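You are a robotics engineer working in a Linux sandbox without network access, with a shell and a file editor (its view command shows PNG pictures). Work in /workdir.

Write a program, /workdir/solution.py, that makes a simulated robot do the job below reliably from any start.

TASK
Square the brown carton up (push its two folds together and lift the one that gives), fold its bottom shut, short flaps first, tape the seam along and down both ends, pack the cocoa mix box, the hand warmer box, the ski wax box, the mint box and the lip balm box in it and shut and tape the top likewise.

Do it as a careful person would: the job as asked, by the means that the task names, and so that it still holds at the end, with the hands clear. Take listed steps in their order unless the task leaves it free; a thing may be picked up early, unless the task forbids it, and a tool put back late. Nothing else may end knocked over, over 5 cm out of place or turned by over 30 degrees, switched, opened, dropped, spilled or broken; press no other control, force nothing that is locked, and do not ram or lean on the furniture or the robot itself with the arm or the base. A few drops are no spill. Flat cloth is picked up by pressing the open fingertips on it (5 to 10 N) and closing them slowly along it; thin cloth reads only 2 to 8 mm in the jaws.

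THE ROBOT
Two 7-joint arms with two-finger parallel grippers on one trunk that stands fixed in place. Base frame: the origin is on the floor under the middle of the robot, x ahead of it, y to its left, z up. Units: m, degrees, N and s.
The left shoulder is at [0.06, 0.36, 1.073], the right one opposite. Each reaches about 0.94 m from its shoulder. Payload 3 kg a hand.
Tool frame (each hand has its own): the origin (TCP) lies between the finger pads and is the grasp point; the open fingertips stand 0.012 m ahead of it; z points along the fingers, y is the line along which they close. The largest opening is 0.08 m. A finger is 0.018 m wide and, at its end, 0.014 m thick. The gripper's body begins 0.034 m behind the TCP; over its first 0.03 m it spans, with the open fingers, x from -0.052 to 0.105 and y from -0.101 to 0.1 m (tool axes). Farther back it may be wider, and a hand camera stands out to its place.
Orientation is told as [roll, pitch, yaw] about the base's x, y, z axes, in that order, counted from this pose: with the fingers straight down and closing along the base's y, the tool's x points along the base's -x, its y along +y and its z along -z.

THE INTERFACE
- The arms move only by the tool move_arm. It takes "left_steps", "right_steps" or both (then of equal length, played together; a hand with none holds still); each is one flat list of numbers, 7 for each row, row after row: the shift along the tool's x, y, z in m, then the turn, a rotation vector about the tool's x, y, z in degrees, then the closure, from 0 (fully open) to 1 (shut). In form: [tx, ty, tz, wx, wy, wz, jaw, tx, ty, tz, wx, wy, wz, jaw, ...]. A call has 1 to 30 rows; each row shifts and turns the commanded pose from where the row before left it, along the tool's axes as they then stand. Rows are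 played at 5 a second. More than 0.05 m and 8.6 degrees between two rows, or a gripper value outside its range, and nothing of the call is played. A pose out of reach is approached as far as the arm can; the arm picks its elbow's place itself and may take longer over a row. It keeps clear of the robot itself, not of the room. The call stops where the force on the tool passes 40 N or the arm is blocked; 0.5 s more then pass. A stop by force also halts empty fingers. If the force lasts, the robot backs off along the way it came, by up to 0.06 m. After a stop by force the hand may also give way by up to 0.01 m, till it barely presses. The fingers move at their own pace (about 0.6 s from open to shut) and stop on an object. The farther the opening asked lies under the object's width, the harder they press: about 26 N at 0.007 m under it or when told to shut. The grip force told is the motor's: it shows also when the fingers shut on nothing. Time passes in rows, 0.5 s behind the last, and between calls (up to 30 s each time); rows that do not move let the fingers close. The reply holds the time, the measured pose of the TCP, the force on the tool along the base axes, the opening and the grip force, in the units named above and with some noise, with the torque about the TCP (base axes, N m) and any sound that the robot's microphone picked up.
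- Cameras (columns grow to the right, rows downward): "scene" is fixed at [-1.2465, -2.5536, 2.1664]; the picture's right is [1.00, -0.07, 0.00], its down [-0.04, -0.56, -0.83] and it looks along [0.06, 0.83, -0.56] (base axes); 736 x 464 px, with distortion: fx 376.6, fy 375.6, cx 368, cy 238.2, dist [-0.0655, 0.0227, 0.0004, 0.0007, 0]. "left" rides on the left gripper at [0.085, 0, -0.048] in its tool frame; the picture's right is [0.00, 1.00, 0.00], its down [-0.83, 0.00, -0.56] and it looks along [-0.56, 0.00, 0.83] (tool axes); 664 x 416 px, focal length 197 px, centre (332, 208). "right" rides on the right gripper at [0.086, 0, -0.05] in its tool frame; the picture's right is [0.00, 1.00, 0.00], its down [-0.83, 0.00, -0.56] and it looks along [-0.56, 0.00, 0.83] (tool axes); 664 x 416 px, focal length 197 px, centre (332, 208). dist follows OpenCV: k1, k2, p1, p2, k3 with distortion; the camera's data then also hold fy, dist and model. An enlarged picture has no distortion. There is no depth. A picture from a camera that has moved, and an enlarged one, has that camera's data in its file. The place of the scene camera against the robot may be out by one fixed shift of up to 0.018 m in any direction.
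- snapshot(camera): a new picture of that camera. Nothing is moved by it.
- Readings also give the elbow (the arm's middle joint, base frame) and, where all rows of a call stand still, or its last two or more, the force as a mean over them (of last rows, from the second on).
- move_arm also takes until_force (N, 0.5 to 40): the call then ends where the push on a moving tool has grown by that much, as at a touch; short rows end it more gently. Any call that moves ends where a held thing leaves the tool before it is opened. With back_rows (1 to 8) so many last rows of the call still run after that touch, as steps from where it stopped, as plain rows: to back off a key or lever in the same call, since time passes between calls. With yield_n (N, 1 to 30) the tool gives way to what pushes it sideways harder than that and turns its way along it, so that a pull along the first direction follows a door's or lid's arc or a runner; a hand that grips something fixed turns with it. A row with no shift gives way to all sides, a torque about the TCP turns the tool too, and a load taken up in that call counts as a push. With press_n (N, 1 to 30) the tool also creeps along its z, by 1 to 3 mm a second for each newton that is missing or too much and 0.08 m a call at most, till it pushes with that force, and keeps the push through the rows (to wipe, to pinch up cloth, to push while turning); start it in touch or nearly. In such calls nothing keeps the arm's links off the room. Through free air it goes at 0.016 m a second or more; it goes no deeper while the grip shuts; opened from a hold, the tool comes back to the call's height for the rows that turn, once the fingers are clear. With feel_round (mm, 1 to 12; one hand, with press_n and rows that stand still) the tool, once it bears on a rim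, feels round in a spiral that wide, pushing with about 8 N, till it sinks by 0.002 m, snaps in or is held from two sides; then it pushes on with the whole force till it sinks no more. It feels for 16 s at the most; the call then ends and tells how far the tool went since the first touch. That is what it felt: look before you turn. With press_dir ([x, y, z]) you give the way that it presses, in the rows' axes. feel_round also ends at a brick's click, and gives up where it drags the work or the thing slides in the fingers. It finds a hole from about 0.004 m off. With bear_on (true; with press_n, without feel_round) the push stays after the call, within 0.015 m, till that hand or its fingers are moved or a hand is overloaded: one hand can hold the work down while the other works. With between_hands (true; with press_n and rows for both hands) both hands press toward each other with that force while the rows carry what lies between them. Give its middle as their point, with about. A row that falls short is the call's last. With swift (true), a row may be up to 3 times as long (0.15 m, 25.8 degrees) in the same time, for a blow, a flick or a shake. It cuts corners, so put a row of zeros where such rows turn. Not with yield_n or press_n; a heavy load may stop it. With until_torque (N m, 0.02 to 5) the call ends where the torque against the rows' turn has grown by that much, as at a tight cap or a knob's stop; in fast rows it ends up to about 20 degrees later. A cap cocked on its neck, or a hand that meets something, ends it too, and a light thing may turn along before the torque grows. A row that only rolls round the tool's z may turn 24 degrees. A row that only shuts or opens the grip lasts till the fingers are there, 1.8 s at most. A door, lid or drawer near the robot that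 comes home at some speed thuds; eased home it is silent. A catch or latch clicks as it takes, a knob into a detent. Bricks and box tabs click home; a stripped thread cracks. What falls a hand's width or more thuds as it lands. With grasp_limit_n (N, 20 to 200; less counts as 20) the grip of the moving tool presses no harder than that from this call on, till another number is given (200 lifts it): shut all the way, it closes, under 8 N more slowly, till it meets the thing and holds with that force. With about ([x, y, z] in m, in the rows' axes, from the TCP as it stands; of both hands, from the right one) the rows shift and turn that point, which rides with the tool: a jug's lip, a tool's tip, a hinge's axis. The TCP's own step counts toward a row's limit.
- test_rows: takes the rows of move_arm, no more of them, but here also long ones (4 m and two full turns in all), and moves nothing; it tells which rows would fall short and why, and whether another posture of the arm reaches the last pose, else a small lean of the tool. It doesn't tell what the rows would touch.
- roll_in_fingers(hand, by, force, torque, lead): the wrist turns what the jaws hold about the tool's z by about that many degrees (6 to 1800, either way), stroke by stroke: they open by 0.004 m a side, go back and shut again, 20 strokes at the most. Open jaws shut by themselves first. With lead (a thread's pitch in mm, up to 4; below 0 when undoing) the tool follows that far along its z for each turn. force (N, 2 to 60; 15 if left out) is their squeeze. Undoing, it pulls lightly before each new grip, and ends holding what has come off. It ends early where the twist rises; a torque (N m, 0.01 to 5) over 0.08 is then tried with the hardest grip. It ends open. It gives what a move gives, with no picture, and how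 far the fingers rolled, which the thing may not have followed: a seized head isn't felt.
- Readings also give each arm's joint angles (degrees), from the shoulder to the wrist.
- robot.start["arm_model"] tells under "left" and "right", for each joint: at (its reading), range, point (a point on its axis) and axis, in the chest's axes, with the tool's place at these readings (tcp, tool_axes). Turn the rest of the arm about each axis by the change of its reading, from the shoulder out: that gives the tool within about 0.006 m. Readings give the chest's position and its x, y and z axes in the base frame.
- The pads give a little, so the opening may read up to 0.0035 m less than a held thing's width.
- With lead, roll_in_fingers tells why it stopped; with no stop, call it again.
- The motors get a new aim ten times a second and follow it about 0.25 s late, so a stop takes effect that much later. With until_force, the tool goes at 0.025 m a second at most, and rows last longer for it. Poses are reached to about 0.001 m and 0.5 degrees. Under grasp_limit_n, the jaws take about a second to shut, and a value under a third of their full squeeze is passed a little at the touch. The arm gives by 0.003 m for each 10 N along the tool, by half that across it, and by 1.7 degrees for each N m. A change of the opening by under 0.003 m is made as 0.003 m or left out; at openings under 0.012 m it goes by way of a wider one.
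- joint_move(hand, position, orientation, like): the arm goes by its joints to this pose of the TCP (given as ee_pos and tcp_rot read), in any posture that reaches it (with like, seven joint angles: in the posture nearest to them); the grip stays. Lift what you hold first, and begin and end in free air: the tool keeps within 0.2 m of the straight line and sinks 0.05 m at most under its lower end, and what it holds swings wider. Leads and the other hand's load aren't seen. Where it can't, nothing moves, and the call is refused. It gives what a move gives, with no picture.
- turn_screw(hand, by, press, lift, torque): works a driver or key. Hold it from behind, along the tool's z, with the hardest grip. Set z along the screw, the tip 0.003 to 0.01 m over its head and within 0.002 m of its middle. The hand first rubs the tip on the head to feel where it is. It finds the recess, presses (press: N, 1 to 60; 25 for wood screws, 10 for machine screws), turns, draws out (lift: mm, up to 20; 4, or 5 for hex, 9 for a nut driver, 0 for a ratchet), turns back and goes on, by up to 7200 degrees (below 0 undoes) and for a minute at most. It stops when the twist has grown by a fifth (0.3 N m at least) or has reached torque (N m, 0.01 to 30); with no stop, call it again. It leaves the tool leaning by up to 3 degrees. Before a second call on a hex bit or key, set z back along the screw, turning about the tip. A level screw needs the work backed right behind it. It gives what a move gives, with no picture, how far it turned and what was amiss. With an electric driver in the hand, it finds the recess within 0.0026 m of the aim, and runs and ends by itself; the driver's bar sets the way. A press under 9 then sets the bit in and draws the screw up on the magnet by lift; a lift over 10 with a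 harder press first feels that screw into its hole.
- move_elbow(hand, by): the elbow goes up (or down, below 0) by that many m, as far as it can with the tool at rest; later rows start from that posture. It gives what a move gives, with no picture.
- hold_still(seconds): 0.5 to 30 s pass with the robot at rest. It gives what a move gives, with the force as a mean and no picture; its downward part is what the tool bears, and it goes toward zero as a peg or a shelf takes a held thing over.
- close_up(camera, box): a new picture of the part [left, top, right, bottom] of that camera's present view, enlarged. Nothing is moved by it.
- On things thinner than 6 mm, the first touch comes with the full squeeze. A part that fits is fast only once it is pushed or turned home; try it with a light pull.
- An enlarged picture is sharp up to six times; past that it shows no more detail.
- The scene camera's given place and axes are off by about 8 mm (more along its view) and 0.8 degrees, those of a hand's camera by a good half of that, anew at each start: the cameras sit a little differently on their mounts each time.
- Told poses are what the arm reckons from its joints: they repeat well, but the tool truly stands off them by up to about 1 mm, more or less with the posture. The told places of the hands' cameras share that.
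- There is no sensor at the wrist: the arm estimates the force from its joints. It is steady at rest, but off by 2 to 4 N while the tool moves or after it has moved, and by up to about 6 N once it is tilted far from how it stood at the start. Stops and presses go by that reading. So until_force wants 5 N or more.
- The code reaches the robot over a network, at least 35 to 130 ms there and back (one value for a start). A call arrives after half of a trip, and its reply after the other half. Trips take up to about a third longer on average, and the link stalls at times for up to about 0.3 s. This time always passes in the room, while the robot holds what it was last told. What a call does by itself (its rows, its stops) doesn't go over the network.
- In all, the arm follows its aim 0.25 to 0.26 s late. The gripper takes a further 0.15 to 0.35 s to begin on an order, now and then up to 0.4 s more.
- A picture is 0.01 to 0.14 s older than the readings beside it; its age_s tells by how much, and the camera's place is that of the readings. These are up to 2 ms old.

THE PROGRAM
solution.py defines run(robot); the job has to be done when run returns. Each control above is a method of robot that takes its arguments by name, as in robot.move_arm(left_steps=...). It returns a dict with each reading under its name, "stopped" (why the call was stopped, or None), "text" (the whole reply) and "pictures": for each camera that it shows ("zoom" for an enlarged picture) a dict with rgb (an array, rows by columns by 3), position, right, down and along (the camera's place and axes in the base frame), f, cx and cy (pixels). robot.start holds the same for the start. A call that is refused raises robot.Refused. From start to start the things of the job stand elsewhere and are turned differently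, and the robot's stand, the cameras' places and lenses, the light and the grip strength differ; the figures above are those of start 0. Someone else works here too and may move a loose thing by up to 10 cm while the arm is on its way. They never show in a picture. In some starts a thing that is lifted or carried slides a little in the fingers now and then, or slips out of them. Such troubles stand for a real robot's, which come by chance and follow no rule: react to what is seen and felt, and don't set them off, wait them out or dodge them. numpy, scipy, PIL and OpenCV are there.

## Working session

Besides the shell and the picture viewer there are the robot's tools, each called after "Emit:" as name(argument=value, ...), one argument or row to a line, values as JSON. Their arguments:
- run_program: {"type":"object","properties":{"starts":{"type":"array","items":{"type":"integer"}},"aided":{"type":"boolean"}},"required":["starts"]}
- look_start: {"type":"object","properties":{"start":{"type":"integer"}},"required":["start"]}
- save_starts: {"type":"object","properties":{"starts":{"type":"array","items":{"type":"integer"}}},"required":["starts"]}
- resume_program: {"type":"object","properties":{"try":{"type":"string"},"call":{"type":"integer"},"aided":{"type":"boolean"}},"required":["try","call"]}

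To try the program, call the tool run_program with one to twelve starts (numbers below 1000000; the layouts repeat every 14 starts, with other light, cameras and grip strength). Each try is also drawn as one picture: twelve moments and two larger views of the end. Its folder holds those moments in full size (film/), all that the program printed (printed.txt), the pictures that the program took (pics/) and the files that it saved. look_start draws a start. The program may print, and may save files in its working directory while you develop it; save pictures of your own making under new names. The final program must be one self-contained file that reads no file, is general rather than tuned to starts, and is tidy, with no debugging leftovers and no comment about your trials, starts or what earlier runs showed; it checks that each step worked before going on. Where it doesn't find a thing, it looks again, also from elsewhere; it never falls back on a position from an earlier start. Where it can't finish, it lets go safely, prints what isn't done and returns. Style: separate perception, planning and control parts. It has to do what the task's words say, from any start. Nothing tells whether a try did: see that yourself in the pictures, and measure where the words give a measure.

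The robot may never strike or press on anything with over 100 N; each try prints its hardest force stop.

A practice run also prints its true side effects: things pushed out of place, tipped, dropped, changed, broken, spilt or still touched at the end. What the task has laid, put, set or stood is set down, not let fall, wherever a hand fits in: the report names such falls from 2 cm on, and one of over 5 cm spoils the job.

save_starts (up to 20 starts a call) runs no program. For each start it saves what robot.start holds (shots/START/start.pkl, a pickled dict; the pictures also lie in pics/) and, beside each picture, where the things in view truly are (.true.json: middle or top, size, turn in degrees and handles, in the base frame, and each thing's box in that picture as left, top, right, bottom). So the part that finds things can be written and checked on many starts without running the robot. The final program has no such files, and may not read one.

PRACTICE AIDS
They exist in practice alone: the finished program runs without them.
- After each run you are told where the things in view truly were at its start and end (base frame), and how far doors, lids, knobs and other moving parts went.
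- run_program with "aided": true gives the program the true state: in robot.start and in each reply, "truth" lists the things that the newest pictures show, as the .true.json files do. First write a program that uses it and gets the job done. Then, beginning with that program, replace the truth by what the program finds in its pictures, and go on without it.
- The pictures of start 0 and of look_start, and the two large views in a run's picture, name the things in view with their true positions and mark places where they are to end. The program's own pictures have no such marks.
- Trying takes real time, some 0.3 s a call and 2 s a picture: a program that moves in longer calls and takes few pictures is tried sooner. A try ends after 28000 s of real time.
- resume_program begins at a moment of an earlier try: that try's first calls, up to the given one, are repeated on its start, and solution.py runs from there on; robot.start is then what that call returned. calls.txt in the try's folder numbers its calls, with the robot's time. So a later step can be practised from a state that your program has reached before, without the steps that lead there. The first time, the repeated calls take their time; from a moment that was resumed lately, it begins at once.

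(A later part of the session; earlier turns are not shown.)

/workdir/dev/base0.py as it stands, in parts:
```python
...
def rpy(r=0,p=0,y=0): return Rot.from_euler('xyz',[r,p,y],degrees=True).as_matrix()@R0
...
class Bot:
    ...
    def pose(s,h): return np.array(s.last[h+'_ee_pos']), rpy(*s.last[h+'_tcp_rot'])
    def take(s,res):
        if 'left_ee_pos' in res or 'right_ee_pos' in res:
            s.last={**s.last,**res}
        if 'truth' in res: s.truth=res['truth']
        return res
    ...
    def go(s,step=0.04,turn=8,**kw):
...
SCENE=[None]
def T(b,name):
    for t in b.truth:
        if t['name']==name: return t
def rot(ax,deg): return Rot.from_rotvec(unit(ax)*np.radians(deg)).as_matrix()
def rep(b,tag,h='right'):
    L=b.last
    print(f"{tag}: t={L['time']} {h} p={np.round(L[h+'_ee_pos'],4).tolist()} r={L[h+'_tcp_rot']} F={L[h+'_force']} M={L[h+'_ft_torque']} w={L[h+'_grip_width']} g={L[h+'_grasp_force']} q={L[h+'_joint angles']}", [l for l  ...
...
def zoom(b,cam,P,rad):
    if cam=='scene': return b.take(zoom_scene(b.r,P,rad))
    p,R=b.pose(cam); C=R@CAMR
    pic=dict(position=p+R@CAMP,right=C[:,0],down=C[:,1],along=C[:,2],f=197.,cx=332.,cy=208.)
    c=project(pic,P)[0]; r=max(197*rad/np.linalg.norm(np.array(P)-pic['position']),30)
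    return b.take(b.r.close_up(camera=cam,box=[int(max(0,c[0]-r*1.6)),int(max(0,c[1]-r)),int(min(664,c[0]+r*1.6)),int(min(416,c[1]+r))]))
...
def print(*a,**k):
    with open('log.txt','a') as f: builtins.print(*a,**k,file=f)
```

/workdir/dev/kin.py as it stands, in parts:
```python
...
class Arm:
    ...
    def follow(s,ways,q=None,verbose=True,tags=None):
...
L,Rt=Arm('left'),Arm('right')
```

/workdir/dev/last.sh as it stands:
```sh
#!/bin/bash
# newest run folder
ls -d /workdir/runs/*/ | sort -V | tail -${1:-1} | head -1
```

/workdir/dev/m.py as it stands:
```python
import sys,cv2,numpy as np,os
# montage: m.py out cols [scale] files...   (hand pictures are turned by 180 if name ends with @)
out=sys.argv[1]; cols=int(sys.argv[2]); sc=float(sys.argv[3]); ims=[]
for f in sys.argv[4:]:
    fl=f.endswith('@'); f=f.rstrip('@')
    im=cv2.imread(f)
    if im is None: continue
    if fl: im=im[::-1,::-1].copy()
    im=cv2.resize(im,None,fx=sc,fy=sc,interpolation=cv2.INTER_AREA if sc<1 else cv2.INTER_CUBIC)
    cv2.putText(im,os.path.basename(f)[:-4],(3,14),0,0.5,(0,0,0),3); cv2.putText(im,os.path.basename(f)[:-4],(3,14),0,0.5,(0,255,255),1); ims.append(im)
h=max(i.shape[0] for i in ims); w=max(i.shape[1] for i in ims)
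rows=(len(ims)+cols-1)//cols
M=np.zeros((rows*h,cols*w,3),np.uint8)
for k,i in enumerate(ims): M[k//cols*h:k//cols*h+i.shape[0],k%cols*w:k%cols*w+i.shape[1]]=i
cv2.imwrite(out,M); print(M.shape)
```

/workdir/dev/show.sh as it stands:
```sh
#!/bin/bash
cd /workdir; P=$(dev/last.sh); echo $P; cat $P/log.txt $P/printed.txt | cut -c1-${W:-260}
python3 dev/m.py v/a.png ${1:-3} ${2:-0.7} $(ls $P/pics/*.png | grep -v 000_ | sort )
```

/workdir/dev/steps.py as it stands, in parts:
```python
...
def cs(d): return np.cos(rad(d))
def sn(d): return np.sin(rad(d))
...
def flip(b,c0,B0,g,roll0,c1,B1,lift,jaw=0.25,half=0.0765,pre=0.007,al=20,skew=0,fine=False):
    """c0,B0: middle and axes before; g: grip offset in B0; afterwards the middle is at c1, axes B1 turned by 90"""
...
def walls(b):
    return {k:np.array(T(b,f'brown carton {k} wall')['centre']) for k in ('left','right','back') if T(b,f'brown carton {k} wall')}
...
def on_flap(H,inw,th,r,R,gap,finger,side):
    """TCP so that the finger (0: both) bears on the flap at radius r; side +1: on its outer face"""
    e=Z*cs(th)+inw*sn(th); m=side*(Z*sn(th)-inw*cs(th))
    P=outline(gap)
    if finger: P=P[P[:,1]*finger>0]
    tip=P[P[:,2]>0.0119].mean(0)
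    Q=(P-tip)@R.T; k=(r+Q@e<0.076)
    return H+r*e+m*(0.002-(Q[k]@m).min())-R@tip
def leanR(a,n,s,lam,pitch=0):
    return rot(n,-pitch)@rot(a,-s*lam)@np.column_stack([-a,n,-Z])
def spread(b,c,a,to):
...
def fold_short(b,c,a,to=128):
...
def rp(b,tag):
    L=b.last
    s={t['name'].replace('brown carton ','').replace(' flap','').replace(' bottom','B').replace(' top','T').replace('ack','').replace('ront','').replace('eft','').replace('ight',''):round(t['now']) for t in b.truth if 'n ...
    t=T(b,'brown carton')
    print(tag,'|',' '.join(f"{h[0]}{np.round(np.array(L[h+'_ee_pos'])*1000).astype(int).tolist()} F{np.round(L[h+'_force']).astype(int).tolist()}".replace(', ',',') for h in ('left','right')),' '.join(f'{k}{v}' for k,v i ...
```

View /workdir/v/a.png

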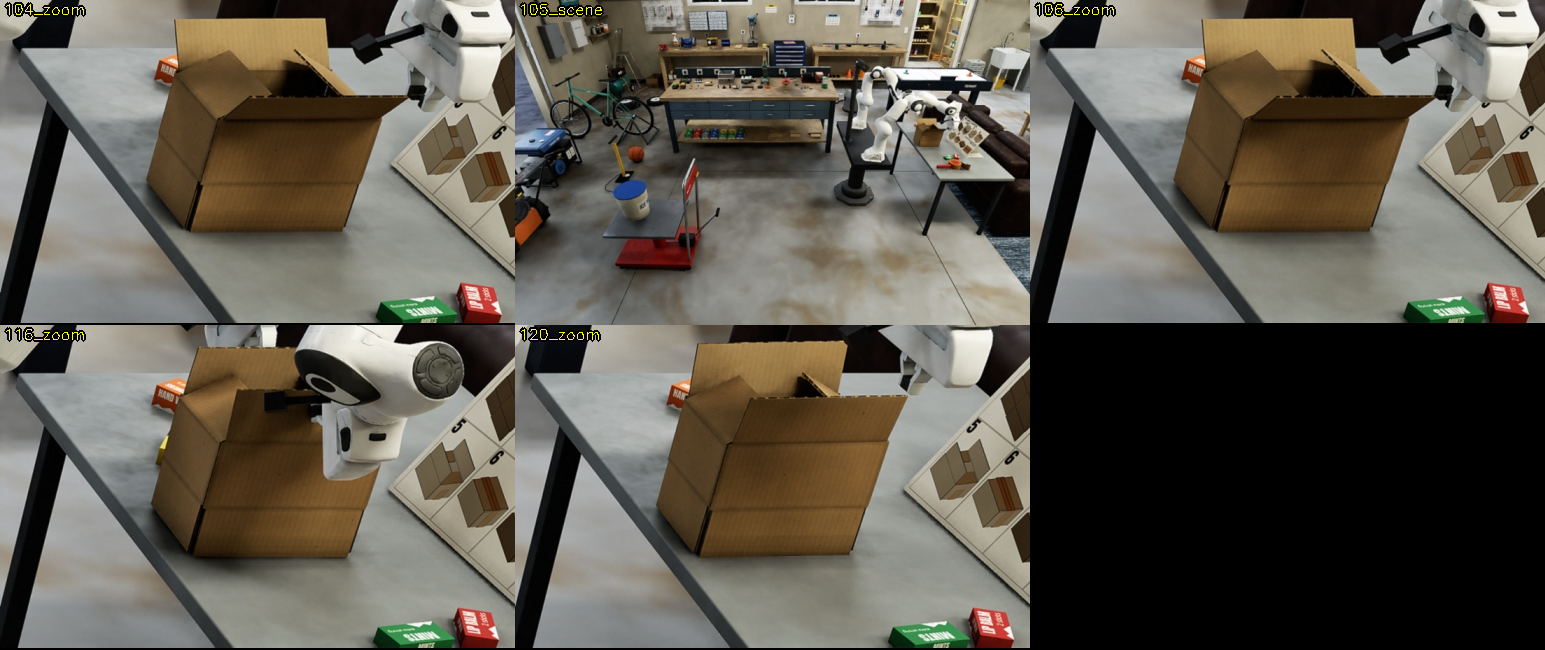

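```bash
cd /workdir; cat >> dev/steps.py <<'E'
def long_way(c,a,s,th0):
    n=np.cross(Z,a); H=c+s*0.077*n+0.051*Z
    plan=[p for p in [(-75,55,.058),(-60,55,.058),(-45,55,.058),(-30,55,0.06),(-15,55,0.06),(0,55,0.058),(15,55,0.055),(30,55,0.052),(45,55,0.049),(60,58,0.046),(75,60,0.044),(85,60,0.042),(92,60,0.042),(100,60,0.042)] if p[0]>=th0]
    return plan,[(on_flap(H,-s*n,th,r,leanR(a,n,s,lam),0.0,0,1),leanR(a,n,s,lam),1.) for th,lam,r in plan]
def shut_long(b,c,a,th0=-45):
    n=np.cross(Z,a)
    RA=rot(a,8)@np.column_stack([-n,-a,-Z]); pA=c-0.02*n+(0.049+0.012)*Z
    plan,W=long_way(c,a,1,th0)
    b.go(right=(pA+0.09*Z-0.1*n,RA,0.),left=(W[0][0]+0.07*Z+0.05*n,W[0][1],1.))
    b.go(right=(pA+0.06*Z,),left=(W[0][0]+0.03*n,)); rp(b,'above')
    b.go(right=(pA-0.004*Z,),step=0.008); rp(b,'shorts held'); zoom(b,'scene',c,0.25)
    for p,w in zip(plan,W):
        b.go(left=w,step=0.008); rp(b,f'left {p}')
        if b.last['stopped']: return
    zoom(b,'scene',c,0.25)
    plan,W=long_way(c,a,-1,th0)
    b.go(right=[(pA+0.08*Z-0.01*n,),(pA+0.10*Z-0.15*n,)],step=0.02); rp(b,'out')
    b.go(right=[(W[0][0]+0.12*Z-0.05*n,leanR(a,n,0,0),1.),(W[0][0]+0.07*Z-0.05*n,W[0][1]),(W[0][0]-0.03*n,)]); rp(b,'beside')
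    for p,w in zip(plan,W):
        b.go(right=w,step=0.008); rp(b,f'right {p}')
        if b.last['stopped']: return
    zoom(b,'scene',c,0.25)
    HS=((1,'left'),(-1,'right'))
    b.go(**{h:(b.cmd[h][0]+0.06*Z+s*0.04*n,) for s,h in HS},step=0.015); rp(b,'up')
    b.go(**{h:(b.cmd[h][0]+0.06*Z+s*0.12*n,leanR(a,n,s,0)) for s,h in HS}); rp(b,'away')
    zoom(b,'scene',c,0.25)
def fork(b,c,a,along=-0.075,pitch=30,deep=0.008):
    n=np.cross(Z,a); R=leanR(a,n,0,0,pitch); top=c+along*a+0.053*Z
    low=0.012*cs(pitch)+0.009*sn(pitch)
    b.go(left=(top+0.11*Z,R,0.)); rp(b,'over')
    for h,gap in ((0.045,0.08),(0.03,0.07),(0.015,0.06),(0.005,0.055),(0,0.055),(-deep,0.055)):
        b.go(left=(top+(h+low)*Z,R,1-gap/0.08),step=0.006); rp(b,f'fork {h}')
    zoom(b,'scene',c,0.25)
E
cat dev/base0.py dev/steps.py - > solution.py <<'E'
def run(robot):
    b=Bot(robot); SCENE[0]=robot.snapshot(camera='scene')['pictures']['scene']
    c=np.array([0.671,-0.061,0.866]); a=rot(Z,1)@X; n=np.cross(Z,a)
    shut_long(b,c,a)
    fork(b,c,a)
E
cat > dev/quiet.txt <<'E'
E
```

```text
(no output)
```

Emit:
resume_program(
  try="023_start5",
  call=81,
  aided=true,
)

```text
start 5: the program ran to its end; ended at 168 s after 44 calls; force stops 0; side effects: parcel back bottom is still touched; parcel front bottom is still touched; picture: runs/025_start5/film.png
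truly, at the start (base frame, m): brown carton middle [0.722, -0.046, 0.742], turned -89.0 degrees; cocoa mix box middle [0.803, 0.141, 0.758], turned 126.0 degrees; brown carton inside top [0.678, -0.047, 0.818], turned -89.0 degrees; hand warmer box middle [0.748, 0.326, 0.758], turned 120.0 degrees; ski wax box middle [0.673, 0.176, 0.754], turned -122.0 degrees; mint box middle [0.762, -0.386, 0.752], turned -169.0 degrees; lip balm box middle [0.857, -0.359, 0.751], turned 71.0 degrees; brown carton back bottom flap middle [0.637, -0.198, 0.751], turned to 0.0 degrees (shut 90.0, open 0.0); brown carton back wall middle [0.725, -0.196, 0.751], turned to 178.0 degrees (shut 90.0, open 0.0); brown carton back top flap middle [0.814, -0.194, 0.751], turned to 0.0 degrees (shut 90.0, open 0.0); brown carton front bottom flap middle [0.634, -0.048, 0.742], turned to 0.0 degrees (shut 90.0, open 0.0); brown carton left bottom flap middle [0.637, -0.013, 0.748], turned to 0.0 degrees (shut 90.0, open 0.0); brown carton left wall middle [0.722, -0.011, 0.748], turned to 2.0 degrees (shut 90.0, open 0.0); brown carton left top flap middle [0.807, -0.01, 0.748], turned to 0.0 degrees (shut 90.0, open 0.0); brown carton front top flap middle [0.811, -0.045, 0.742], turned to 0.0 degrees (shut 90.0, open 0.0); red tape gun middle [0.712, -0.542, 0.769], turned 4.0 degrees
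truly, at the end (base frame, m): brown carton middle [0.669, 0.016, 0.866], turned 180.0 degrees; cocoa mix box middle [0.803, 0.141, 0.758], turned 126.0 degrees; brown carton inside top [0.668, -0.061, 0.911], turned 180.0 degrees; hand warmer box middle [0.748, 0.326, 0.758], turned 120.0 degrees; ski wax box middle [0.673, 0.176, 0.754], turned -122.0 degrees; mint box middle [0.762, -0.386, 0.752], turned -169.0 degrees; lip balm box middle [0.857, -0.359, 0.751], turned 71.0 degrees; brown carton right bottom flap middle [0.592, -0.062, 0.913], turned to 90.0 degrees (shut 90.0, open 0.0); brown carton back bottom flap middle [0.662, -0.1, 0.917], turned to 90.3 degrees (shut 90.0, open 0.0); brown carton right wall middle [0.553, -0.06, 0.866], turned to 87.6 degrees (shut 90.0, open 0.0); brown carton front bottom flap middle [0.669, -0.022, 0.917], turned to 90.3 degrees (shut 90.0, open 0.0); brown carton back wall middle [0.662, -0.138, 0.866], turned to 92.4 degrees (shut 90.0, open 0.0); brown carton left bottom flap middle [0.739, -0.06, 0.913], turned to 90.0 degrees (shut 90.0, open 0.0); brown carton right top flap middle [0.553, -0.06, 0.782], turned to 0.0 degrees (shut 90.0, open 0.0); brown carton back top flap middle [0.662, -0.137, 0.778], turned to 1.0 degrees (shut 90.0, open 0.0); brown carton front top flap middle [0.669, 0.015, 0.778], turned to 0.8 degrees (shut 90.0, open 0.0)
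truly, parts that move: brown carton back bottom flap turns from 90 (shut) to 0 (open) degrees: 0 at the start, -47.4 to 90.3 on the way, 90.3 at the end; brown carton back wall turns from 90 (shut) to 0 (open) degrees: 178 at the start, 90.8 to 178 on the way, 92.4 at the end; brown carton back top flap turns from 90 (shut) to 0 (open) degrees: 0 at the start, -1.5 to 2 on the way, 1 at the end; brown carton front bottom flap turns from 90 (shut) to 0 (open) degrees: 0 at the start, -42.1 to 90.4 on the way, 90.3 at the end; brown carton left bottom flap turns from 90 (shut) to 0 (open) degrees: 0 at the start, 0 to 95.5 on the way, 90 at the end; brown carton left wall turns from 90 (shut) to 0 (open) degrees: 2 at the start, 2 to 89.2 on the way, 87.7 at the end; brown carton left top flap turns from 90 (shut) to 0 (open) degrees: 0 at the start, 0 to 0 on the way, 0 at the end; brown carton front top flap turns from 90 (shut) to 0 (open) degrees: 0 at the start, 0 to 1.5 on the way, 0.8 at the end
```

```bash
cd /workdir; rm dev/quiet.txt; dev/show.sh 3 0.7
```

```text
/workdir/runs/025_start5/
above | l[669,107,953] F[-2,0,2] r[672,-81,986] F[1,-2,0] bB-41 fB-42 l wall89 lB60 rB61 ([0.671, 0.015, 0.866], -179.0, 90) 
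shorts held | l[669,107,954] F[-2,0,0] r[672,-81,925] F[0,-1,4] bB-47 fB-42 l wall88 lB94 rB93 ([0.668, 0.015, 0.866], -180.0, 90) 
left (-45, 55, 0.058) | l[669,78,953] F[-2,1,0] r[672,-81,925] F[0,0,4] bB-47 fB-42 l wall88 lB94 rB93 ([0.668, 0.015, 0.866], -180.0, 90) 
left (-30, 55, 0.06) | l[669,68,968] F[-3,1,-1] r[672,-81,925] F[0,0,3] bB-47 fB-32 l wall88 lB94 rB93 ([0.668, 0.015, 0.866], -180.0, 90) 
left (-15, 55, 0.06) | l[669,53,978] F[-3,2,-2] r[672,-82,925] F[-1,-2,3] bB-46 bT-2 fB-19 l wall88 lB95 rB94 ([0.668, 0.015, 0.869], -180.0, 91) 
left (0, 55, 0.058) | l[670,36,982] F[-2,3,1] r[672,-82,925] F[-1,-2,4] bB-46 fB-5 l wall88 lB96 rB94 ([0.668, 0.014, 0.869], -180.0, 91) 
left (15, 55, 0.055) | l[670,19,979] F[-3,4,1] r[672,-82,925] F[0,-1,3] bB-47 fB12 l wall88 lB95 rB94 ([0.669, 0.014, 0.867], -180.0, 90) 
left (30, 55, 0.052) | l[670,3,971] F[-2,2,4] r[672,-82,925] F[0,-1,3] bB-47 bT1 fB27 l wall88 lB94 rB93 ([0.669, 0.013, 0.866], -180.0, 90) 
left (45, 55, 0.049) | l[670,-5,964] F[-5,2,8] r[672,-82,925] F[0,-1,3] bB-47 bT1 fB38 l wall88 lB94 rB93 ([0.669, 0.013, 0.866], -180.0, 90) 
left (60, 58, 0.046) | l[670,-10,957] F[-3,-1,10] r[672,-81,925] F[1,-1,4] bB-47 fB52 l wall88 lB94 rB93 ([0.669, 0.014, 0.866], -180.0, 90) 
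left (75, 60, 0.044) | l[671,-14,949] F[-1,-2,10] r[672,-81,925] F[1,1,4] bB-47 fB68 fT1 l wall88 lB94 rB93 ([0.669, 0.015, 0.866], -180.0, 90) 
left (85, 60, 0.042) | l[670,-16,943] F[-1,-3,10] r[672,-80,925] F[1,1,4] bB-47 fB78 fT2 l wall88 lB94 rB93 ([0.669, 0.015, 0.866], -180.0, 90) 
left (92, 60, 0.042) | l[670,-17,938] F[-1,-2,10] r[672,-81,925] F[1,1,4] bB-47 fB86 fT1 l wall88 lB94 rB93 ([0.669, 0.015, 0.866], -180.0, 90) 
left (100, 60, 0.042) | l[670,-18,935] F[-5,1,12] r[672,-81,925] F[1,-1,3] bB-47 fB90 l wall88 lB94 rB93 ([0.669, 0.014, 0.866], -180.0, 90) 
out | l[670,-18,935] F[-3,1,14] r[674,-231,1028] F[1,0,0] bB-41 fB90 l wall88 lB90 rB90 ([0.669, 0.014, 0.866], -180.0, 90) 
beside | l[670,-18,935] F[-3,0,14] r[674,-230,954] F[2,-2,-1] bB-41 fB90 l wall88 lB90 rB90 ([0.669, 0.014, 0.866], -180.0, 90) 
right (-45, 55, 0.058) | l[670,-18,935] F[-2,-1,13] r[674,-200,955] F[1,-2,0] bB-41 bT1 fB90 l wall88 lB90 rB90 ([0.669, 0.014, 0.866], -180.0, 90) 
right (-30, 55, 0.06) | l[670,-18,935] F[-2,-1,13] r[673,-191,969] F[2,-3,-1] bB-30 fB90 l wall88 lB90 rB90 ([0.669, 0.014, 0.866], -180.0, 90) 
right (-15, 55, 0.06) | l[670,-18,935] F[-3,0,13] r[673,-176,979] F[2,-3,-3] bB-16 fB90 l wall88 lB90 rB90 ([0.669, 0.014, 0.866], -180.0, 90) 
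right (0, 55, 0.058) | l[670,-17,935] F[-4,1,14] r[673,-159,982] F[1,-4,-4] fB90 l wall87 lB90 rB90 ([0.669, 0.014, 0.866], -180.0, 90) 
right (15, 55, 0.055) | l[670,-17,935] F[-3,0,13] r[673,-140,980] F[2,-4,1] bB14 fB90 fT1 l wall87 lB90 rB90 ([0.669, 0.014, 0.866], -180.0, 90) 
right (30, 55, 0.052) | l[670,-17,935] F[-3,0,13] r[672,-126,971] F[2,-3,2] bB29 fB90 fT1 l wall87 lB90 rB90 ([0.669, 0.014, 0.866], -180.0, 90) 
right (45, 55, 0.049) | l[670,-17,935] F[-3,1,13] r[672,-117,966] F[3,-3,6] bB40 fB90 fT1 l wall87 lB90 rB90 ([0.669, 0.015, 0.866], -180.0, 90) 
right (60, 58, 0.046) | l[670,-18,935] F[-2,0,13] r[672,-112,958] F[3,-1,11] bB54 bT1 fB90 l wall87 lB90 rB90 ([0.669, 0.014, 0.866], -180.0, 90) 
right (75, 60, 0.044) | l[670,-18,935] F[-3,-1,13] r[672,-108,949] F[3,-1,7] bB70 bT2 fB90 l wall87 lB90 rB90 ([0.669, 0.013, 0.866], -180.0, 90) 
right (85, 60, 0.042) | l[670,-18,935] F[-2,-1,13] r[672,-106,944] F[4,0,7] bB78 bT2 fB90 l wall87 lB90 rB90 ([0.669, 0.013, 0.866], -180.0, 90) 
right (92, 60, 0.042) | l[670,-18,935] F[-2,-2,13] r[672,-106,940] F[2,-1,7] bB85 bT2 fB90 l wall87 lB90 rB90 ([0.669, 0.013, 0.866], -180.0, 90) 
right (100, 60, 0.042) | l[670,-18,935] F[-2,0,13] r[672,-105,936] F[0,-4,11] bB90 bT1 fB90 l wall87 lB90 rB90 ([0.669, 0.014, 0.866], -180.0, 90) 
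up | l[670,22,990] F[-2,0,0] r[673,-145,991] F[2,0,0] bB44 bT2 fB53 l wall88 lB89 rB88 ([0.668, 0.013, 0.866], -180.0, 90) 
away | l[668,143,1051] F[-3,-1,1] r[676,-265,1051] F[0,0,-1] bB44 bT2 fB53 l wall88 lB89 rB88 ([0.668, 0.013, 0.866], -180.0, 90) 
over | l[596,-63,1028] F[-4,0,0] r[675,-265,1051] F[1,0,-2] bB44 bT2 fB53 l wall88 lB89 rB88 ([0.668, 0.013, 0.866], -180.0, 90) 
fork 0.045 | l[597,-62,978] F[-2,0,1] r[675,-265,1051] F[1,0,-1] bB44 bT2 fB53 l wall88 lB89 rB88 ([0.668, 0.013, 0.866], -180.0, 90) 
fork 0.03 | l[596,-62,965] F[-1,-1,4] r[675,-265,1051] F[1,0,-1] bB53 fB55 l wall88 lB89 rB89 ([0.669, 0.015, 0.866], 180.0, 90) 
fork 0.015 | l[596,-62,952] F[-3,-2,8] r[675,-265,1051] F[1,0,-1] bB68 fB70 l wall88 lB89 rB89 ([0.669, 0.016, 0.866], 180.0, 90) 
fork 0.005 | l[596,-62,942] F[-3,0,10] r[675,-265,1051] F[1,0,-1] bB80 fB81 lB90 rB89 ([0.669, 0.016, 0.866], 180.0, 90) 
fork 0 | l[596,-63,938] F[-2,-1,10] r[675,-265,1051] F[1,0,-1] bB84 fB85 lB90 rB90 ([0.669, 0.016, 0.866], 180.0, 90) 
fork -0.008 | l[596,-63,933] F[-3,0,17] r[675,-264,1051] F[1,0,-1] bB90 fB90 lB90 rB90 ([0.669, 0.016, 0.866], 180.0, 90) 
(975, 1545, 3)
```

View /workdir/v/a.png

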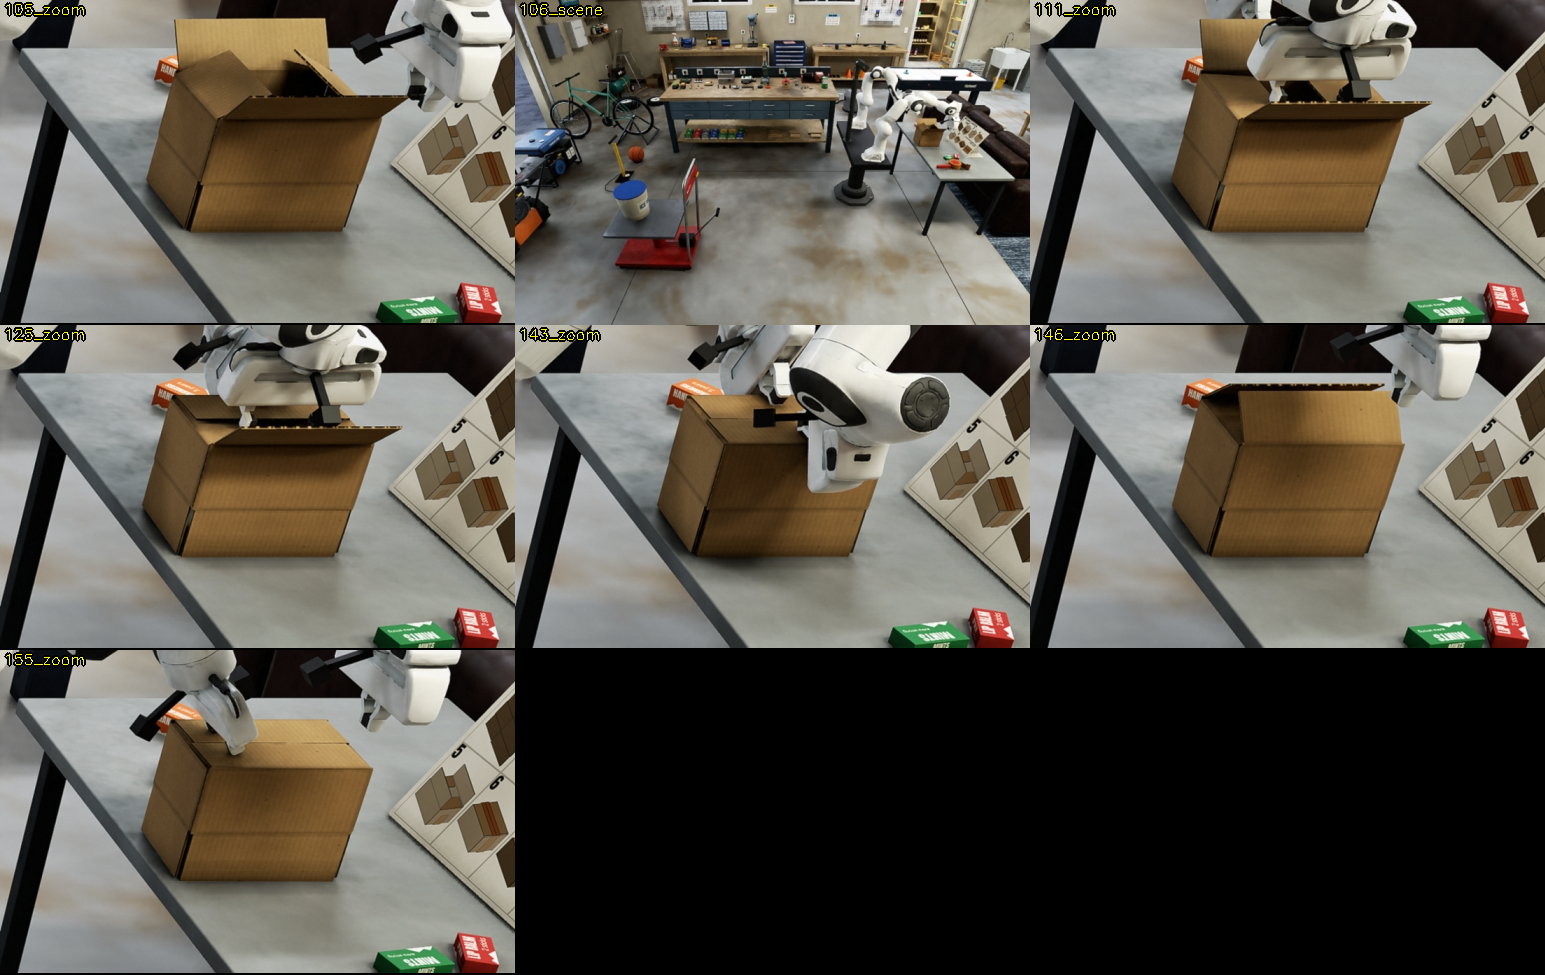

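```bash
cd /workdir; cat >> dev/steps.py <<'E'
GRIP=np.array([-0.18,0.0325,0]); RG=np.diag([-1.,1,-1])
def gunpose(roller,d,phi):
    G=np.column_stack([d,np.cross(Z,d),Z])@rot(Y,phi)@rot(X,90)
    return roller+G@GRIP,G@RG
def take_gun(b):
    t=T(b,'red tape gun'); G=rot(Z,t['yaw']); r=np.array(t['centre'])+G@[0.1415,-0.0505,0]
    p=r+G@GRIP; R=G@RG
    b.go(right=(p+0.25*Z,R,0.2)); b.go(right=(p+0.05*Z,)); b.go(right=(p,),step=0.012); b.go(right=(None,None,1.)); rep(b,'gun')
    b.go(right=(p+0.25*Z,),step=0.02); rep(b,'lifted')
    return p,R
E
cat > /tmp/k.py <<'E'
import sys; sys.path.insert(0,'/workdir/dev')
from kin import *
exec(open('/workdir/dev/steps.py').read())
for cx,cy,yaw,top in ((0.666,-0.061,0,0.919),(0.65,-0.04,-15,0.919),(0.65,-0.04,-15,0.849)):
    d=rot(Z,yaw)@X; c=np.array([cx,cy,top]); far=c+0.1135*d; near=c-0.1135*d
    path=[(far+0.03*d-0.05*Z,105),(far+0.012*d-0.05*Z,105),(far+0.012*d,95),(far+0.012*Z,85),(c+0.012*Z,60),(near+0.012*Z,40),(near-0.012*d,30),(near-0.012*d-0.05*Z,20),(near-0.012*d-0.06*Z,60)]
    print(cx,cy,yaw,top)
    w=[(np.array([0.65,-0.5,1.0]),rpy())]+[gunpose(p,d,f) for p,f in path]
    for (q,e,m,P),x in zip(Rt.follow(w,verbose=False),w): print('  ',x[0],q.round(0),'err %.3f mg %.0f'%(e,m),'wrist',P[4],'elbow',P[3])
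E
python3 /tmp/k.py; tail -1 runs/025_start5/calls.txt
```

```text
0.666 -0.061 0 0.919
   [ 0.65 -0.5   1.  ] [ -7.  14.  -7. 111.   2.  55. -15.] err 0.000 mg 63 wrist [ 0.565 -0.478  1.207] elbow [ 0.214 -0.388  1.36 ]
   [ 0.887 -0.061  1.034] [-10.  89.  79.  33.  11.  68. 100.] err 0.031 mg 10 wrist [ 0.772 -0.271  1.043] elbow [ 0.386 -0.337  1.063]
   [ 0.869 -0.061  1.034] [-10.  88.  75.  33.  16.  68.  99.] err 0.012 mg 11 wrist [ 0.772 -0.269  1.045] elbow [ 0.386 -0.336  1.065]
   [ 0.84  -0.061  1.095] [-17.  70.  59.  53.  40.  63.  83.] err 0.000 mg 29 wrist [ 0.753 -0.268  1.114] elbow [ 0.379 -0.384  1.139]
   [ 0.796 -0.061  1.113] [-24.  58.  57.  73.  52.  60.  65.] err 0.000 mg 41 wrist [ 0.713 -0.268  1.143] elbow [ 0.355 -0.418  1.201]
   [ 0.604 -0.061  1.103] [-52.  33.  73. 120.  78.  57.  18.] err 0.000 mg 54 wrist [ 0.539 -0.268  1.162] elbow [ 0.24  -0.464  1.325]
   [ 0.436 -0.061  1.072] [-83.  38. 104. 150.  87.  47. -16.] err 0.000 mg 24 wrist [ 0.387 -0.268  1.145] elbow [ 0.161 -0.528  1.334]
   [ 0.401 -0.061  1.037] [-80.  47. 100. 155.  87.  39. -34.] err 0.000 mg 19 wrist [ 0.362 -0.268  1.116] elbow [ 0.179 -0.564  1.299]
   [ 0.382 -0.061  0.961] [-69.  49.  83. 155.  88.  41. -57.] err 0.000 mg 19 wrist [ 0.363 -0.268  1.047] elbow [ 0.225 -0.556  1.275]
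   [ 0.479 -0.061  1.031] [-68.  42.  87. 143.  81.  45.   1.] err 0.000 mg 31 wrist [ 0.433 -0.268  1.106] elbow [ 0.216 -0.529  1.304]
0.65 -0.04 -15 0.919
   [ 0.65 -0.5   1.  ] [ -7.  14.  -7. 111.   2.  55. -15.] err 0.000 mg 63 wrist [ 0.565 -0.478  1.207] elbow [ 0.214 -0.388  1.36 ]
   [ 0.864 -0.097  1.034] [-5. 56. 21. 64. 86. 63. 74.] err 0.000 mg 43 wrist [ 0.737 -0.278  1.08 ] elbow [ 0.367 -0.356  1.184]
   [ 0.847 -0.093  1.034] [-6. 53. 22. 71. 87. 62. 71.] err 0.000 mg 46 wrist [ 0.722 -0.274  1.084] elbow [ 0.359 -0.362  1.204]
   [ 0.818 -0.085  1.095] [-8. 42. 24. 80. 90. 60. 62.] err 0.000 mg 57 wrist [ 0.693 -0.266  1.144] elbow [ 0.33  -0.364  1.257]
   [ 0.776 -0.074  1.113] [-9. 33. 25. 91. 94. 60. 49.] err 0.000 mg 66 wrist [ 0.654 -0.255  1.166] elbow [ 0.299 -0.364  1.295]
   [ 0.59  -0.024  1.103] [ -6.   7.  27. 128. 114.  64.   9.] err 0.000 mg 46 wrist [ 0.483 -0.21   1.171] elbow [ 0.174 -0.335  1.378]
   [0.427 0.02  1.072] [  9. -11.  25. 151. 134.  65. -20.] err 0.000 mg 23 wrist [ 0.331 -0.169  1.148] elbow [ 0.07  -0.323  1.397]
   [0.394 0.029 1.037] [ 16.  -8.  23. 155. 139.  66. -37.] err 0.000 mg 19 wrist [ 0.307 -0.162  1.118] elbow [ 0.08  -0.321  1.397]
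   [0.376 0.033 0.961] [ 17.   5.  22. 155. 142.  73. -59.] err 0.000 mg 19 wrist [ 0.307 -0.162  1.048] elbow [ 0.152 -0.3    1.381]
   [0.469 0.008 1.031] [ 13.   1.  16. 146. 129.  67.  -5.] err 0.000 mg 28 wrist [ 0.38  -0.182  1.111] elbow [ 0.137 -0.319  1.388]
0.65 -0.04 -15 0.849
   [ 0.65 -0.5   1.  ] [ -7.  14.  -7. 111.   2.  55. -15.] err 0.000 mg 63 wrist [ 0.565 -0.478  1.207] elbow [ 0.214 -0.388  1.36 ]
   [ 0.864 -0.097  0.964] [-5. 64. 22. 61. 85. 63. 70.] err 0.000 mg 35 wrist [ 0.741 -0.279  1.015] elbow [ 0.379 -0.357  1.145]
   [ 0.847 -0.093  0.964] [-7. 60. 23. 68. 86. 62. 67.] err 0.000 mg 39 wrist [ 0.726 -0.275  1.019] elbow [ 0.373 -0.363  1.166]
   [ 0.818 -0.085  1.025] [-9. 48. 26. 80. 89. 60. 56.] err 0.000 mg 51 wrist [ 0.698 -0.267  1.081] elbow [ 0.348 -0.37   1.227]
   [ 0.776 -0.074  1.043] [-11.  40.  27.  91.  94.  60.  42.] err 0.000 mg 59 wrist [ 0.66  -0.257  1.103] elbow [ 0.322 -0.371  1.268]
   [ 0.59  -0.024  1.033] [-10.  16.  30. 128. 115.  64.   0.] err 0.000 mg 46 wrist [ 0.494 -0.213  1.109] elbow [ 0.22  -0.346  1.357]
   [0.427 0.02  1.002] [  3.   2.  30. 151. 134.  69. -31.] err 0.000 mg 23 wrist [ 0.346 -0.173  1.085] elbow [ 0.139 -0.314  1.387]
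   [0.394 0.029 0.967] [  8.   6.  29. 154. 139.  72. -48.] err 0.000 mg 20 wrist [ 0.323 -0.167  1.053] elbow [ 0.157 -0.307  1.38 ]
   [0.376 0.033 0.891] [  7.  22.  28. 151. 137.  76. -71.] err 0.000 mg 23 wrist [ 0.324 -0.167  0.979] elbow [ 0.24  -0.3    1.339]
   [0.469 0.008 0.961] [  0.  14.  27. 144. 128.  70. -16.] err 0.000 mg 30 wrist [ 0.394 -0.186  1.046] elbow [ 0.205 -0.321  1.363]
125 168.4 s close_up
```

```bash
cd /workdir; cat >> dev/steps.py <<'E'
def standing(b,c):
    zoom(b,'scene',c,0.25); f=T(b,'brown carton'); a=rot(Z,f['yaw'])@X; a*=np.sign(a[0]); W=walls(b); n=np.cross(Z,a)
    fc=np.array(f['centre']); c=(fc+W['back'])/2 if 'back' in W else fc-0.077*n*np.sign((fc-c)@n)
    print('carton',c,f['yaw']); return c,a
E
cat dev/base0.py dev/steps.py - > solution.py <<'E'
def run(robot):
    b=Bot(robot); SCENE[0]=robot.snapshot(camera='scene')['pictures']['scene']
    zoom(b,'scene',[0.7,-0.1,0.85],0.3); W=walls(b); th=T(b,'brown carton left wall')['now']
    v=rot(Z,1)@X; u=np.cross(Z,v)
    c0=W['left']-0.11*(Z*sn(th)+u*cs(th))
    B0=np.column_stack([v,u,Z]); c=np.array([0.655,-0.06,0.74+0.1265])
    flip(b,c0,B0,np.array([0,0,0.055]),-85,c,rot(Z,-15),0.18,skew=90-th,al=5)
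    b.go(left=([0.65,0.2,1.08],),right=([0.65,-0.3,1.08],))
    b.go(left=([0.65,0.2,1.1],rpy(0,0,0),0.),right=([0.65,-0.3,1.1],rpy(0,0,0),0.))
    c,a=standing(b,c); spread(b,c,a,-120)
    c,a=standing(b,c); fold_short(b,c,a)
    c,a=standing(b,c); shut_long(b,c,a,-60)
    take_gun(b)
    c,a=standing(b,c); fork(b,c,a)
E
```

```text
(no output)
```

Emit:
resume_program(
  try="016_start5",
  call=22,
  aided=true,
)

```text
start 5: the program crashed; ended at 159 s after 89 calls; force stops 0; side effects: none; picture: runs/026_start5/film.png
truly, at the start (base frame, m): brown carton middle [0.722, -0.046, 0.742], turned -89.0 degrees; cocoa mix box middle [0.803, 0.141, 0.758], turned 126.0 degrees; brown carton inside top [0.678, -0.047, 0.818], turned -89.0 degrees; hand warmer box middle [0.748, 0.326, 0.758], turned 120.0 degrees; ski wax box middle [0.673, 0.176, 0.754], turned -122.0 degrees; mint box middle [0.762, -0.386, 0.752], turned -169.0 degrees; lip balm box middle [0.857, -0.359, 0.751], turned 71.0 degrees; brown carton back bottom flap middle [0.637, -0.198, 0.751], turned to 0.0 degrees (shut 90.0, open 0.0); brown carton back wall middle [0.725, -0.196, 0.751], turned to 178.0 degrees (shut 90.0, open 0.0); brown carton back top flap middle [0.814, -0.194, 0.751], turned to 0.0 degrees (shut 90.0, open 0.0); brown carton front bottom flap middle [0.634, -0.048, 0.742], turned to 0.0 degrees (shut 90.0, open 0.0); brown carton left bottom flap middle [0.637, -0.013, 0.748], turned to 0.0 degrees (shut 90.0, open 0.0); brown carton left wall middle [0.722, -0.011, 0.748], turned to 2.0 degrees (shut 90.0, open 0.0); brown carton left top flap middle [0.807, -0.01, 0.748], turned to 0.0 degrees (shut 90.0, open 0.0); brown carton front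 top flap middle [0.811, -0.045, 0.742], turned to 0.0 degrees (shut 90.0, open 0.0); red tape gun middle [0.712, -0.542, 0.769], turned 4.0 degrees
truly, at the end (base frame, m): brown carton middle [0.683, 0.011, 0.866], turned 166.0 degrees; cocoa mix box middle [0.803, 0.141, 0.758], turned 126.0 degrees; hand warmer box middle [0.748, 0.326, 0.758], turned 120.0 degrees; ski wax box middle [0.673, 0.176, 0.754], turned -122.0 degrees; mint box middle [0.762, -0.386, 0.752], turned -169.0 degrees; lip balm box middle [0.857, -0.359, 0.751], turned 71.0 degrees; brown carton back bottom flap middle [0.649, -0.117, 0.949], turned to 34.3 degrees (shut 90.0, open 0.0); brown carton front bottom flap middle [0.677, -0.015, 0.944], turned to 44.9 degrees (shut 90.0, open 0.0); brown carton back wall middle [0.644, -0.137, 0.866], turned to 90.8 degrees (shut 90.0, open 0.0); brown carton right bottom flap middle [0.592, -0.045, 0.916], turned to 86.2 degrees (shut 90.0, open 0.0); brown carton left bottom flap middle [0.735, -0.081, 0.915], turned to 87.1 degrees (shut 90.0, open 0.0); brown carton right wall middle [0.555, -0.036, 0.866], turned to 89.2 degrees (shut 90.0, open 0.0); brown carton left wall middle [0.772, -0.091, 0.866], turned to 89.2 degrees (shut 90.0, open 0.0); brown carton back top flap middle [0.644, -0.136, 0.778], turned to 2.0 degrees (shut 90.0, open 0.0); brown carton front top flap middle [0.683, 0.01, 0.778], turned to 1.0 degrees (shut 90.0, open 0.0); brown carton right top flap middle [0.555, -0.035, 0.782], turned to 0.1 degrees (shut 90.0, open 0.0)
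truly, parts that move: brown carton back bottom flap turns from 90 (shut) to 0 (open) degrees: 0 at the start, -110.6 to 90.3 on the way, 34.3 at the end; brown carton back wall turns from 90 (shut) to 0 (open) degrees: 178 at the start, 89.1 to 178 on the way, 90.8 at the end; brown carton back top flap turns from 90 (shut) to 0 (open) degrees: 0 at the start, -1.8 to 2.2 on the way, 2 at the end; brown carton front bottom flap turns from 90 (shut) to 0 (open) degrees: 0 at the start, -109.2 to 90.4 on the way, 44.9 at the end; brown carton left bottom flap turns from 90 (shut) to 0 (open) degrees: 0 at the start, 0 to 120.9 on the way, 87.1 at the end; brown carton left wall turns from 90 (shut) to 0 (open) degrees: 2 at the start, 2 to 91 on the way, 89.2 at the end; brown carton left top flap turns from 90 (shut) to 0 (open) degrees: 0 at the start, 0 to 0 on the way, 0 at the end; brown carton front top flap turns from 90 (shut) to 0 (open) degrees: 0 at the start, -0.4 to 1.3 on the way, 1 at the end
Traceback (most recent call last):
  File "solution.py", line 333, in run
    take_gun(b)
    ~~~~~~~~^^^
  File "solution.py", line 312, in take_gun
    t=T(b,'red tape gun'); G=rot(Z,t['yaw']); r=np.array(t['centre'])+G@[0.1415,-0.0505,0]
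                                   ~^^^^^^^
TypeError: 'NoneType' object is not subscriptable
```

```bash
cd /workdir; P=$(dev/last.sh); grep -E "^(carton|SHORT|up|away|shorts|gun|lifted|fork -|released|spread \(-120|short \(128)|stopped" $P/log.txt | cut -c1-250; cat $P/printed.txt; tail -1 $P/calls.txt; python3 dev/m.py v/a.png 2 0.8 $(ls $P/pics/*.png | tail -2)
```

```text
lifted | l[727,-74,974] F[-2,14,-2] r[729,-256,974] F[0,-15,-1] l wall90 ([0.728, -0.089, 0.916], -99.0, 90) 
released | l[738,36,868] F[-3,-3,0] r[680,-183,868] F[2,-2,-2] l wall90 ([0.674, 0.015, 0.866], 165.0, 90) 
carton [ 0.6545 -0.0595  0.866 ] 165.0
spread (-120, 0, 0.04) | l[698,99,918] F[0,5,9] r[614,-216,918] F[-2,-5,7] bB-110 fB-109 l wall90 ([0.674, 0.016, 0.866], 165.0, 90) 
up | l[696,96,1034] F[-1,0,1] r[614,-214,1034] F[1,-2,-3] bB-55 fB-54 l wall89 ([0.674, 0.016, 0.866], 165.0, 90) 
carton [ 0.654  -0.0585  0.866 ] 165.0
short (128, 0.032) | l[573,-36,916] F[1,-1,5] r[733,-76,915] F[-4,1,5] bB-55 fB-54 l wall89 lB121 rB119 ([0.675, 0.016, 0.866], 165.0, 90) 
up | l[571,-36,1012] F[-2,-1,-1] r[734,-78,1012] F[0,-1,-2] bB-55 fB-54 l wall89 lB61 rB60 ([0.676, 0.015, 0.866], 165.0, 90) 
away | l[624,157,1012] F[-3,-1,0] r[682,-272,1012] F[0,0,-1] bB-55 fB-54 l wall89 lB61 rB60 ([0.676, 0.015, 0.866], 165.0, 90) 
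carton [ 0.656 -0.059  0.866] 165.0
shorts held | l[703,111,937] F[-3,0,1] r[652,-79,925] F[0,0,3] bB-55 fB-54 l wall89 lB93 rB93 ([0.685, 0.012, 0.866], 166.0, 90) 
up | l[679,23,992] F[-3,-1,1] r[635,-139,992] F[2,-2,-1] bB34 bT2 fB45 l wall89 lB87 rB86 ([0.683, 0.011, 0.866], 166.0, 90) 
away | l[710,138,1052] F[-2,-2,1] r[604,-255,1052] F[2,0,-1] bB34 bT2 fB45 l wall89 lB87 rB86 ([0.683, 0.011, 0.866], 166.0, 90) 
Traceback (most recent call last):
  File "solution.py", line 333, in run
    take_gun(b)
    ~~~~~~~~^^^
  File "solution.py", line 312, in take_gun
    t=T(b,'red tape gun'); G=rot(Z,t['yaw']); r=np.array(t['centre'])+G@[0.1415,-0.0505,0]
                                   ~^^^^^^^
TypeError: 'NoneType' object is not subscriptable
111 159.4 s close_up
(369, 1178, 3)
```

View /workdir/v/a.png

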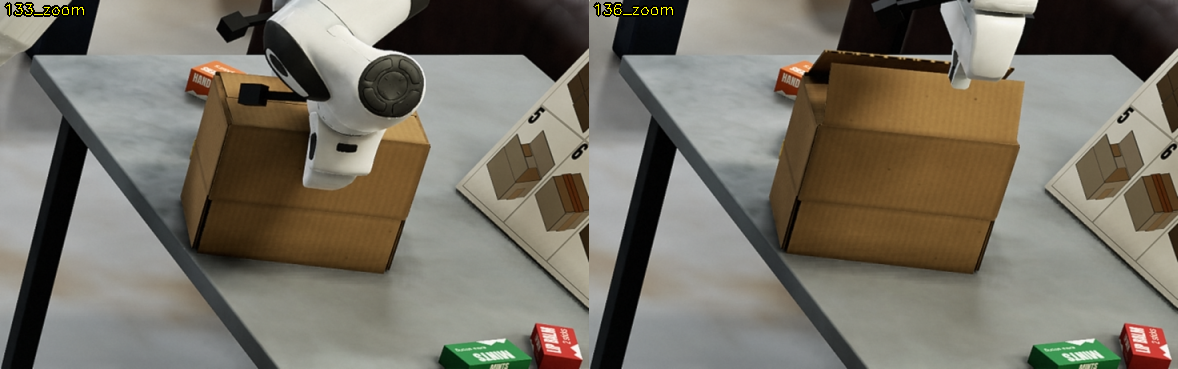

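```bash
cd /workdir; cat >> dev/steps.py <<'E'
def gunrep(b,tag):
    p,R=b.pose('right'); G=R@RG; r=p-G@GRIP; t=T(b,'red tape gun')
    rp(b,f"{tag} roller{np.round(r*1000).astype(int).tolist()} d{np.round((p-b.cmd['right'][0])*1000,1).tolist()} M{b.last['right_ft_torque']}")
    x=[l for l in b.last['text'].split('\n') if not l.startswith(('left','right','chest','time')) and l.strip()]
    if x: print('   TEXT',x)
def snap(b,cam='scene'): return b.take(b.r.snapshot(camera=cam))['pictures'][cam]
E
cat dev/base0.py dev/steps.py - > solution.py <<'E'
def run(robot):
    b=Bot(robot); SCENE[0]=snap(b); c=np.array([0.66,-0.06,0.866])
    take_gun(b)
    c,a=standing(b,c); fork(b,c,a,pitch=40); c,a=standing(b,c)
    far=c+0.1135*a+0.053*Z
    def to(s,h,phi,step=0.005): b.go(right=gunpose(far+s*a+h*Z,a,phi),step=step,turn=6); gunrep(b,f'{s} {h} {phi}')
    p,R=gunpose(far+0.04*a+0.05*Z,a,100)
    b.go(right=[(p+[-0.1,-0.25,0],R),(p,R)]); gunrep(b,'over')
    to(0.035,-0.05,100,0.015); zoom(b,'scene',far+0.08*Z,0.25)
    for s in (0.018,0.012,0.006,0.0): to(s,-0.05,100,0.003)
    zoom(b,'scene',far,0.15)
    for h in (-0.035,-0.02,-0.005): to(0,h,100)
    zoom(b,'scene',far,0.15)
    to(-0.002,0.003,97); to(-0.008,0.006,92)
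    for s,phi in ((-0.02,88),(-0.04,84),(-0.06,80),(-0.08,80)): to(s,0.006,phi)
    zoom(b,'scene',far,0.15); snap(b,'left'); snap(b,'right')
E
```

```text
(no output)
```

Emit:
resume_program(
  try="026_start5",
  call=111,
  aided=true,
)

```text
start 5: the program crashed; ended at 160 s after 1 calls; force stops 0; side effects: none; picture: runs/027_start5/film.png
truly, at the start (base frame, m): brown carton middle [0.722, -0.046, 0.742], turned -89.0 degrees; cocoa mix box middle [0.803, 0.141, 0.758], turned 126.0 degrees; brown carton inside top [0.678, -0.047, 0.818], turned -89.0 degrees; hand warmer box middle [0.748, 0.326, 0.758], turned 120.0 degrees; ski wax box middle [0.673, 0.176, 0.754], turned -122.0 degrees; mint box middle [0.762, -0.386, 0.752], turned -169.0 degrees; lip balm box middle [0.857, -0.359, 0.751], turned 71.0 degrees; brown carton back bottom flap middle [0.637, -0.198, 0.751], turned to 0.0 degrees (shut 90.0, open 0.0); brown carton back wall middle [0.725, -0.196, 0.751], turned to 178.0 degrees (shut 90.0, open 0.0); brown carton back top flap middle [0.814, -0.194, 0.751], turned to 0.0 degrees (shut 90.0, open 0.0); brown carton front bottom flap middle [0.634, -0.048, 0.742], turned to 0.0 degrees (shut 90.0, open 0.0); brown carton left bottom flap middle [0.637, -0.013, 0.748], turned to 0.0 degrees (shut 90.0, open 0.0); brown carton left wall middle [0.722, -0.011, 0.748], turned to 2.0 degrees (shut 90.0, open 0.0); brown carton left top flap middle [0.807, -0.01, 0.748], turned to 0.0 degrees (shut 90.0, open 0.0); brown carton front top flap middle [0.811, -0.045, 0.742], turned to 0.0 degrees (shut 90.0, open 0.0); red tape gun middle [0.712, -0.542, 0.769], turned 4.0 degrees
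truly, at the end (base frame, m): brown carton middle [0.683, 0.011, 0.866], turned 166.0 degrees; cocoa mix box middle [0.803, 0.141, 0.758], turned 126.0 degrees; hand warmer box middle [0.748, 0.326, 0.758], turned 120.0 degrees; ski wax box middle [0.673, 0.176, 0.754], turned -122.0 degrees; mint box middle [0.762, -0.386, 0.752], turned -169.0 degrees; lip balm box middle [0.857, -0.359, 0.751], turned 71.0 degrees; brown carton back bottom flap middle [0.649, -0.117, 0.949], turned to 34.3 degrees (shut 90.0, open 0.0); brown carton front bottom flap middle [0.677, -0.015, 0.944], turned to 44.9 degrees (shut 90.0, open 0.0); brown carton back wall middle [0.644, -0.137, 0.866], turned to 90.8 degrees (shut 90.0, open 0.0); brown carton right bottom flap middle [0.592, -0.045, 0.916], turned to 86.2 degrees (shut 90.0, open 0.0); brown carton left bottom flap middle [0.735, -0.081, 0.915], turned to 87.1 degrees (shut 90.0, open 0.0); brown carton right wall middle [0.555, -0.036, 0.866], turned to 89.2 degrees (shut 90.0, open 0.0); brown carton left wall middle [0.772, -0.091, 0.866], turned to 89.2 degrees (shut 90.0, open 0.0); brown carton back top flap middle [0.644, -0.136, 0.778], turned to 2.0 degrees (shut 90.0, open 0.0); brown carton front top flap middle [0.683, 0.01, 0.778], turned to 1.0 degrees (shut 90.0, open 0.0); brown carton right top flap middle [0.555, -0.035, 0.782], turned to 0.1 degrees (shut 90.0, open 0.0)
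truly, parts that move: brown carton back bottom flap turns from 90 (shut) to 0 (open) degrees: 0 at the start, -110.6 to 90.3 on the way, 34.3 at the end; brown carton back wall turns from 90 (shut) to 0 (open) degrees: 178 at the start, 89.1 to 178 on the way, 90.8 at the end; brown carton back top flap turns from 90 (shut) to 0 (open) degrees: 0 at the start, -1.8 to 2.2 on the way, 2 at the end; brown carton front bottom flap turns from 90 (shut) to 0 (open) degrees: 0 at the start, -109.2 to 90.4 on the way, 44.9 at the end; brown carton left bottom flap turns from 90 (shut) to 0 (open) degrees: 0 at the start, 0 to 120.9 on the way, 87.1 at the end; brown carton left wall turns from 90 (shut) to 0 (open) degrees: 2 at the start, 2 to 91 on the way, 89.2 at the end; brown carton left top flap turns from 90 (shut) to 0 (open) degrees: 0 at the start, 0 to 0 on the way, 0 at the end; brown carton front top flap turns from 90 (shut) to 0 (open) degrees: 0 at the start, -0.4 to 1.3 on the way, 1 at the end
Traceback (most recent call last):
  File "solution.py", line 329, in run
    take_gun(b)
    ~~~~~~~~^^^
  File "solution.py", line 312, in take_gun
    t=T(b,'red tape gun'); G=rot(Z,t['yaw']); r=np.array(t['centre'])+G@[0.1415,-0.0505,0]
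                                   ~^^^^^^^
TypeError: 'NoneType' object is not subscriptable
```

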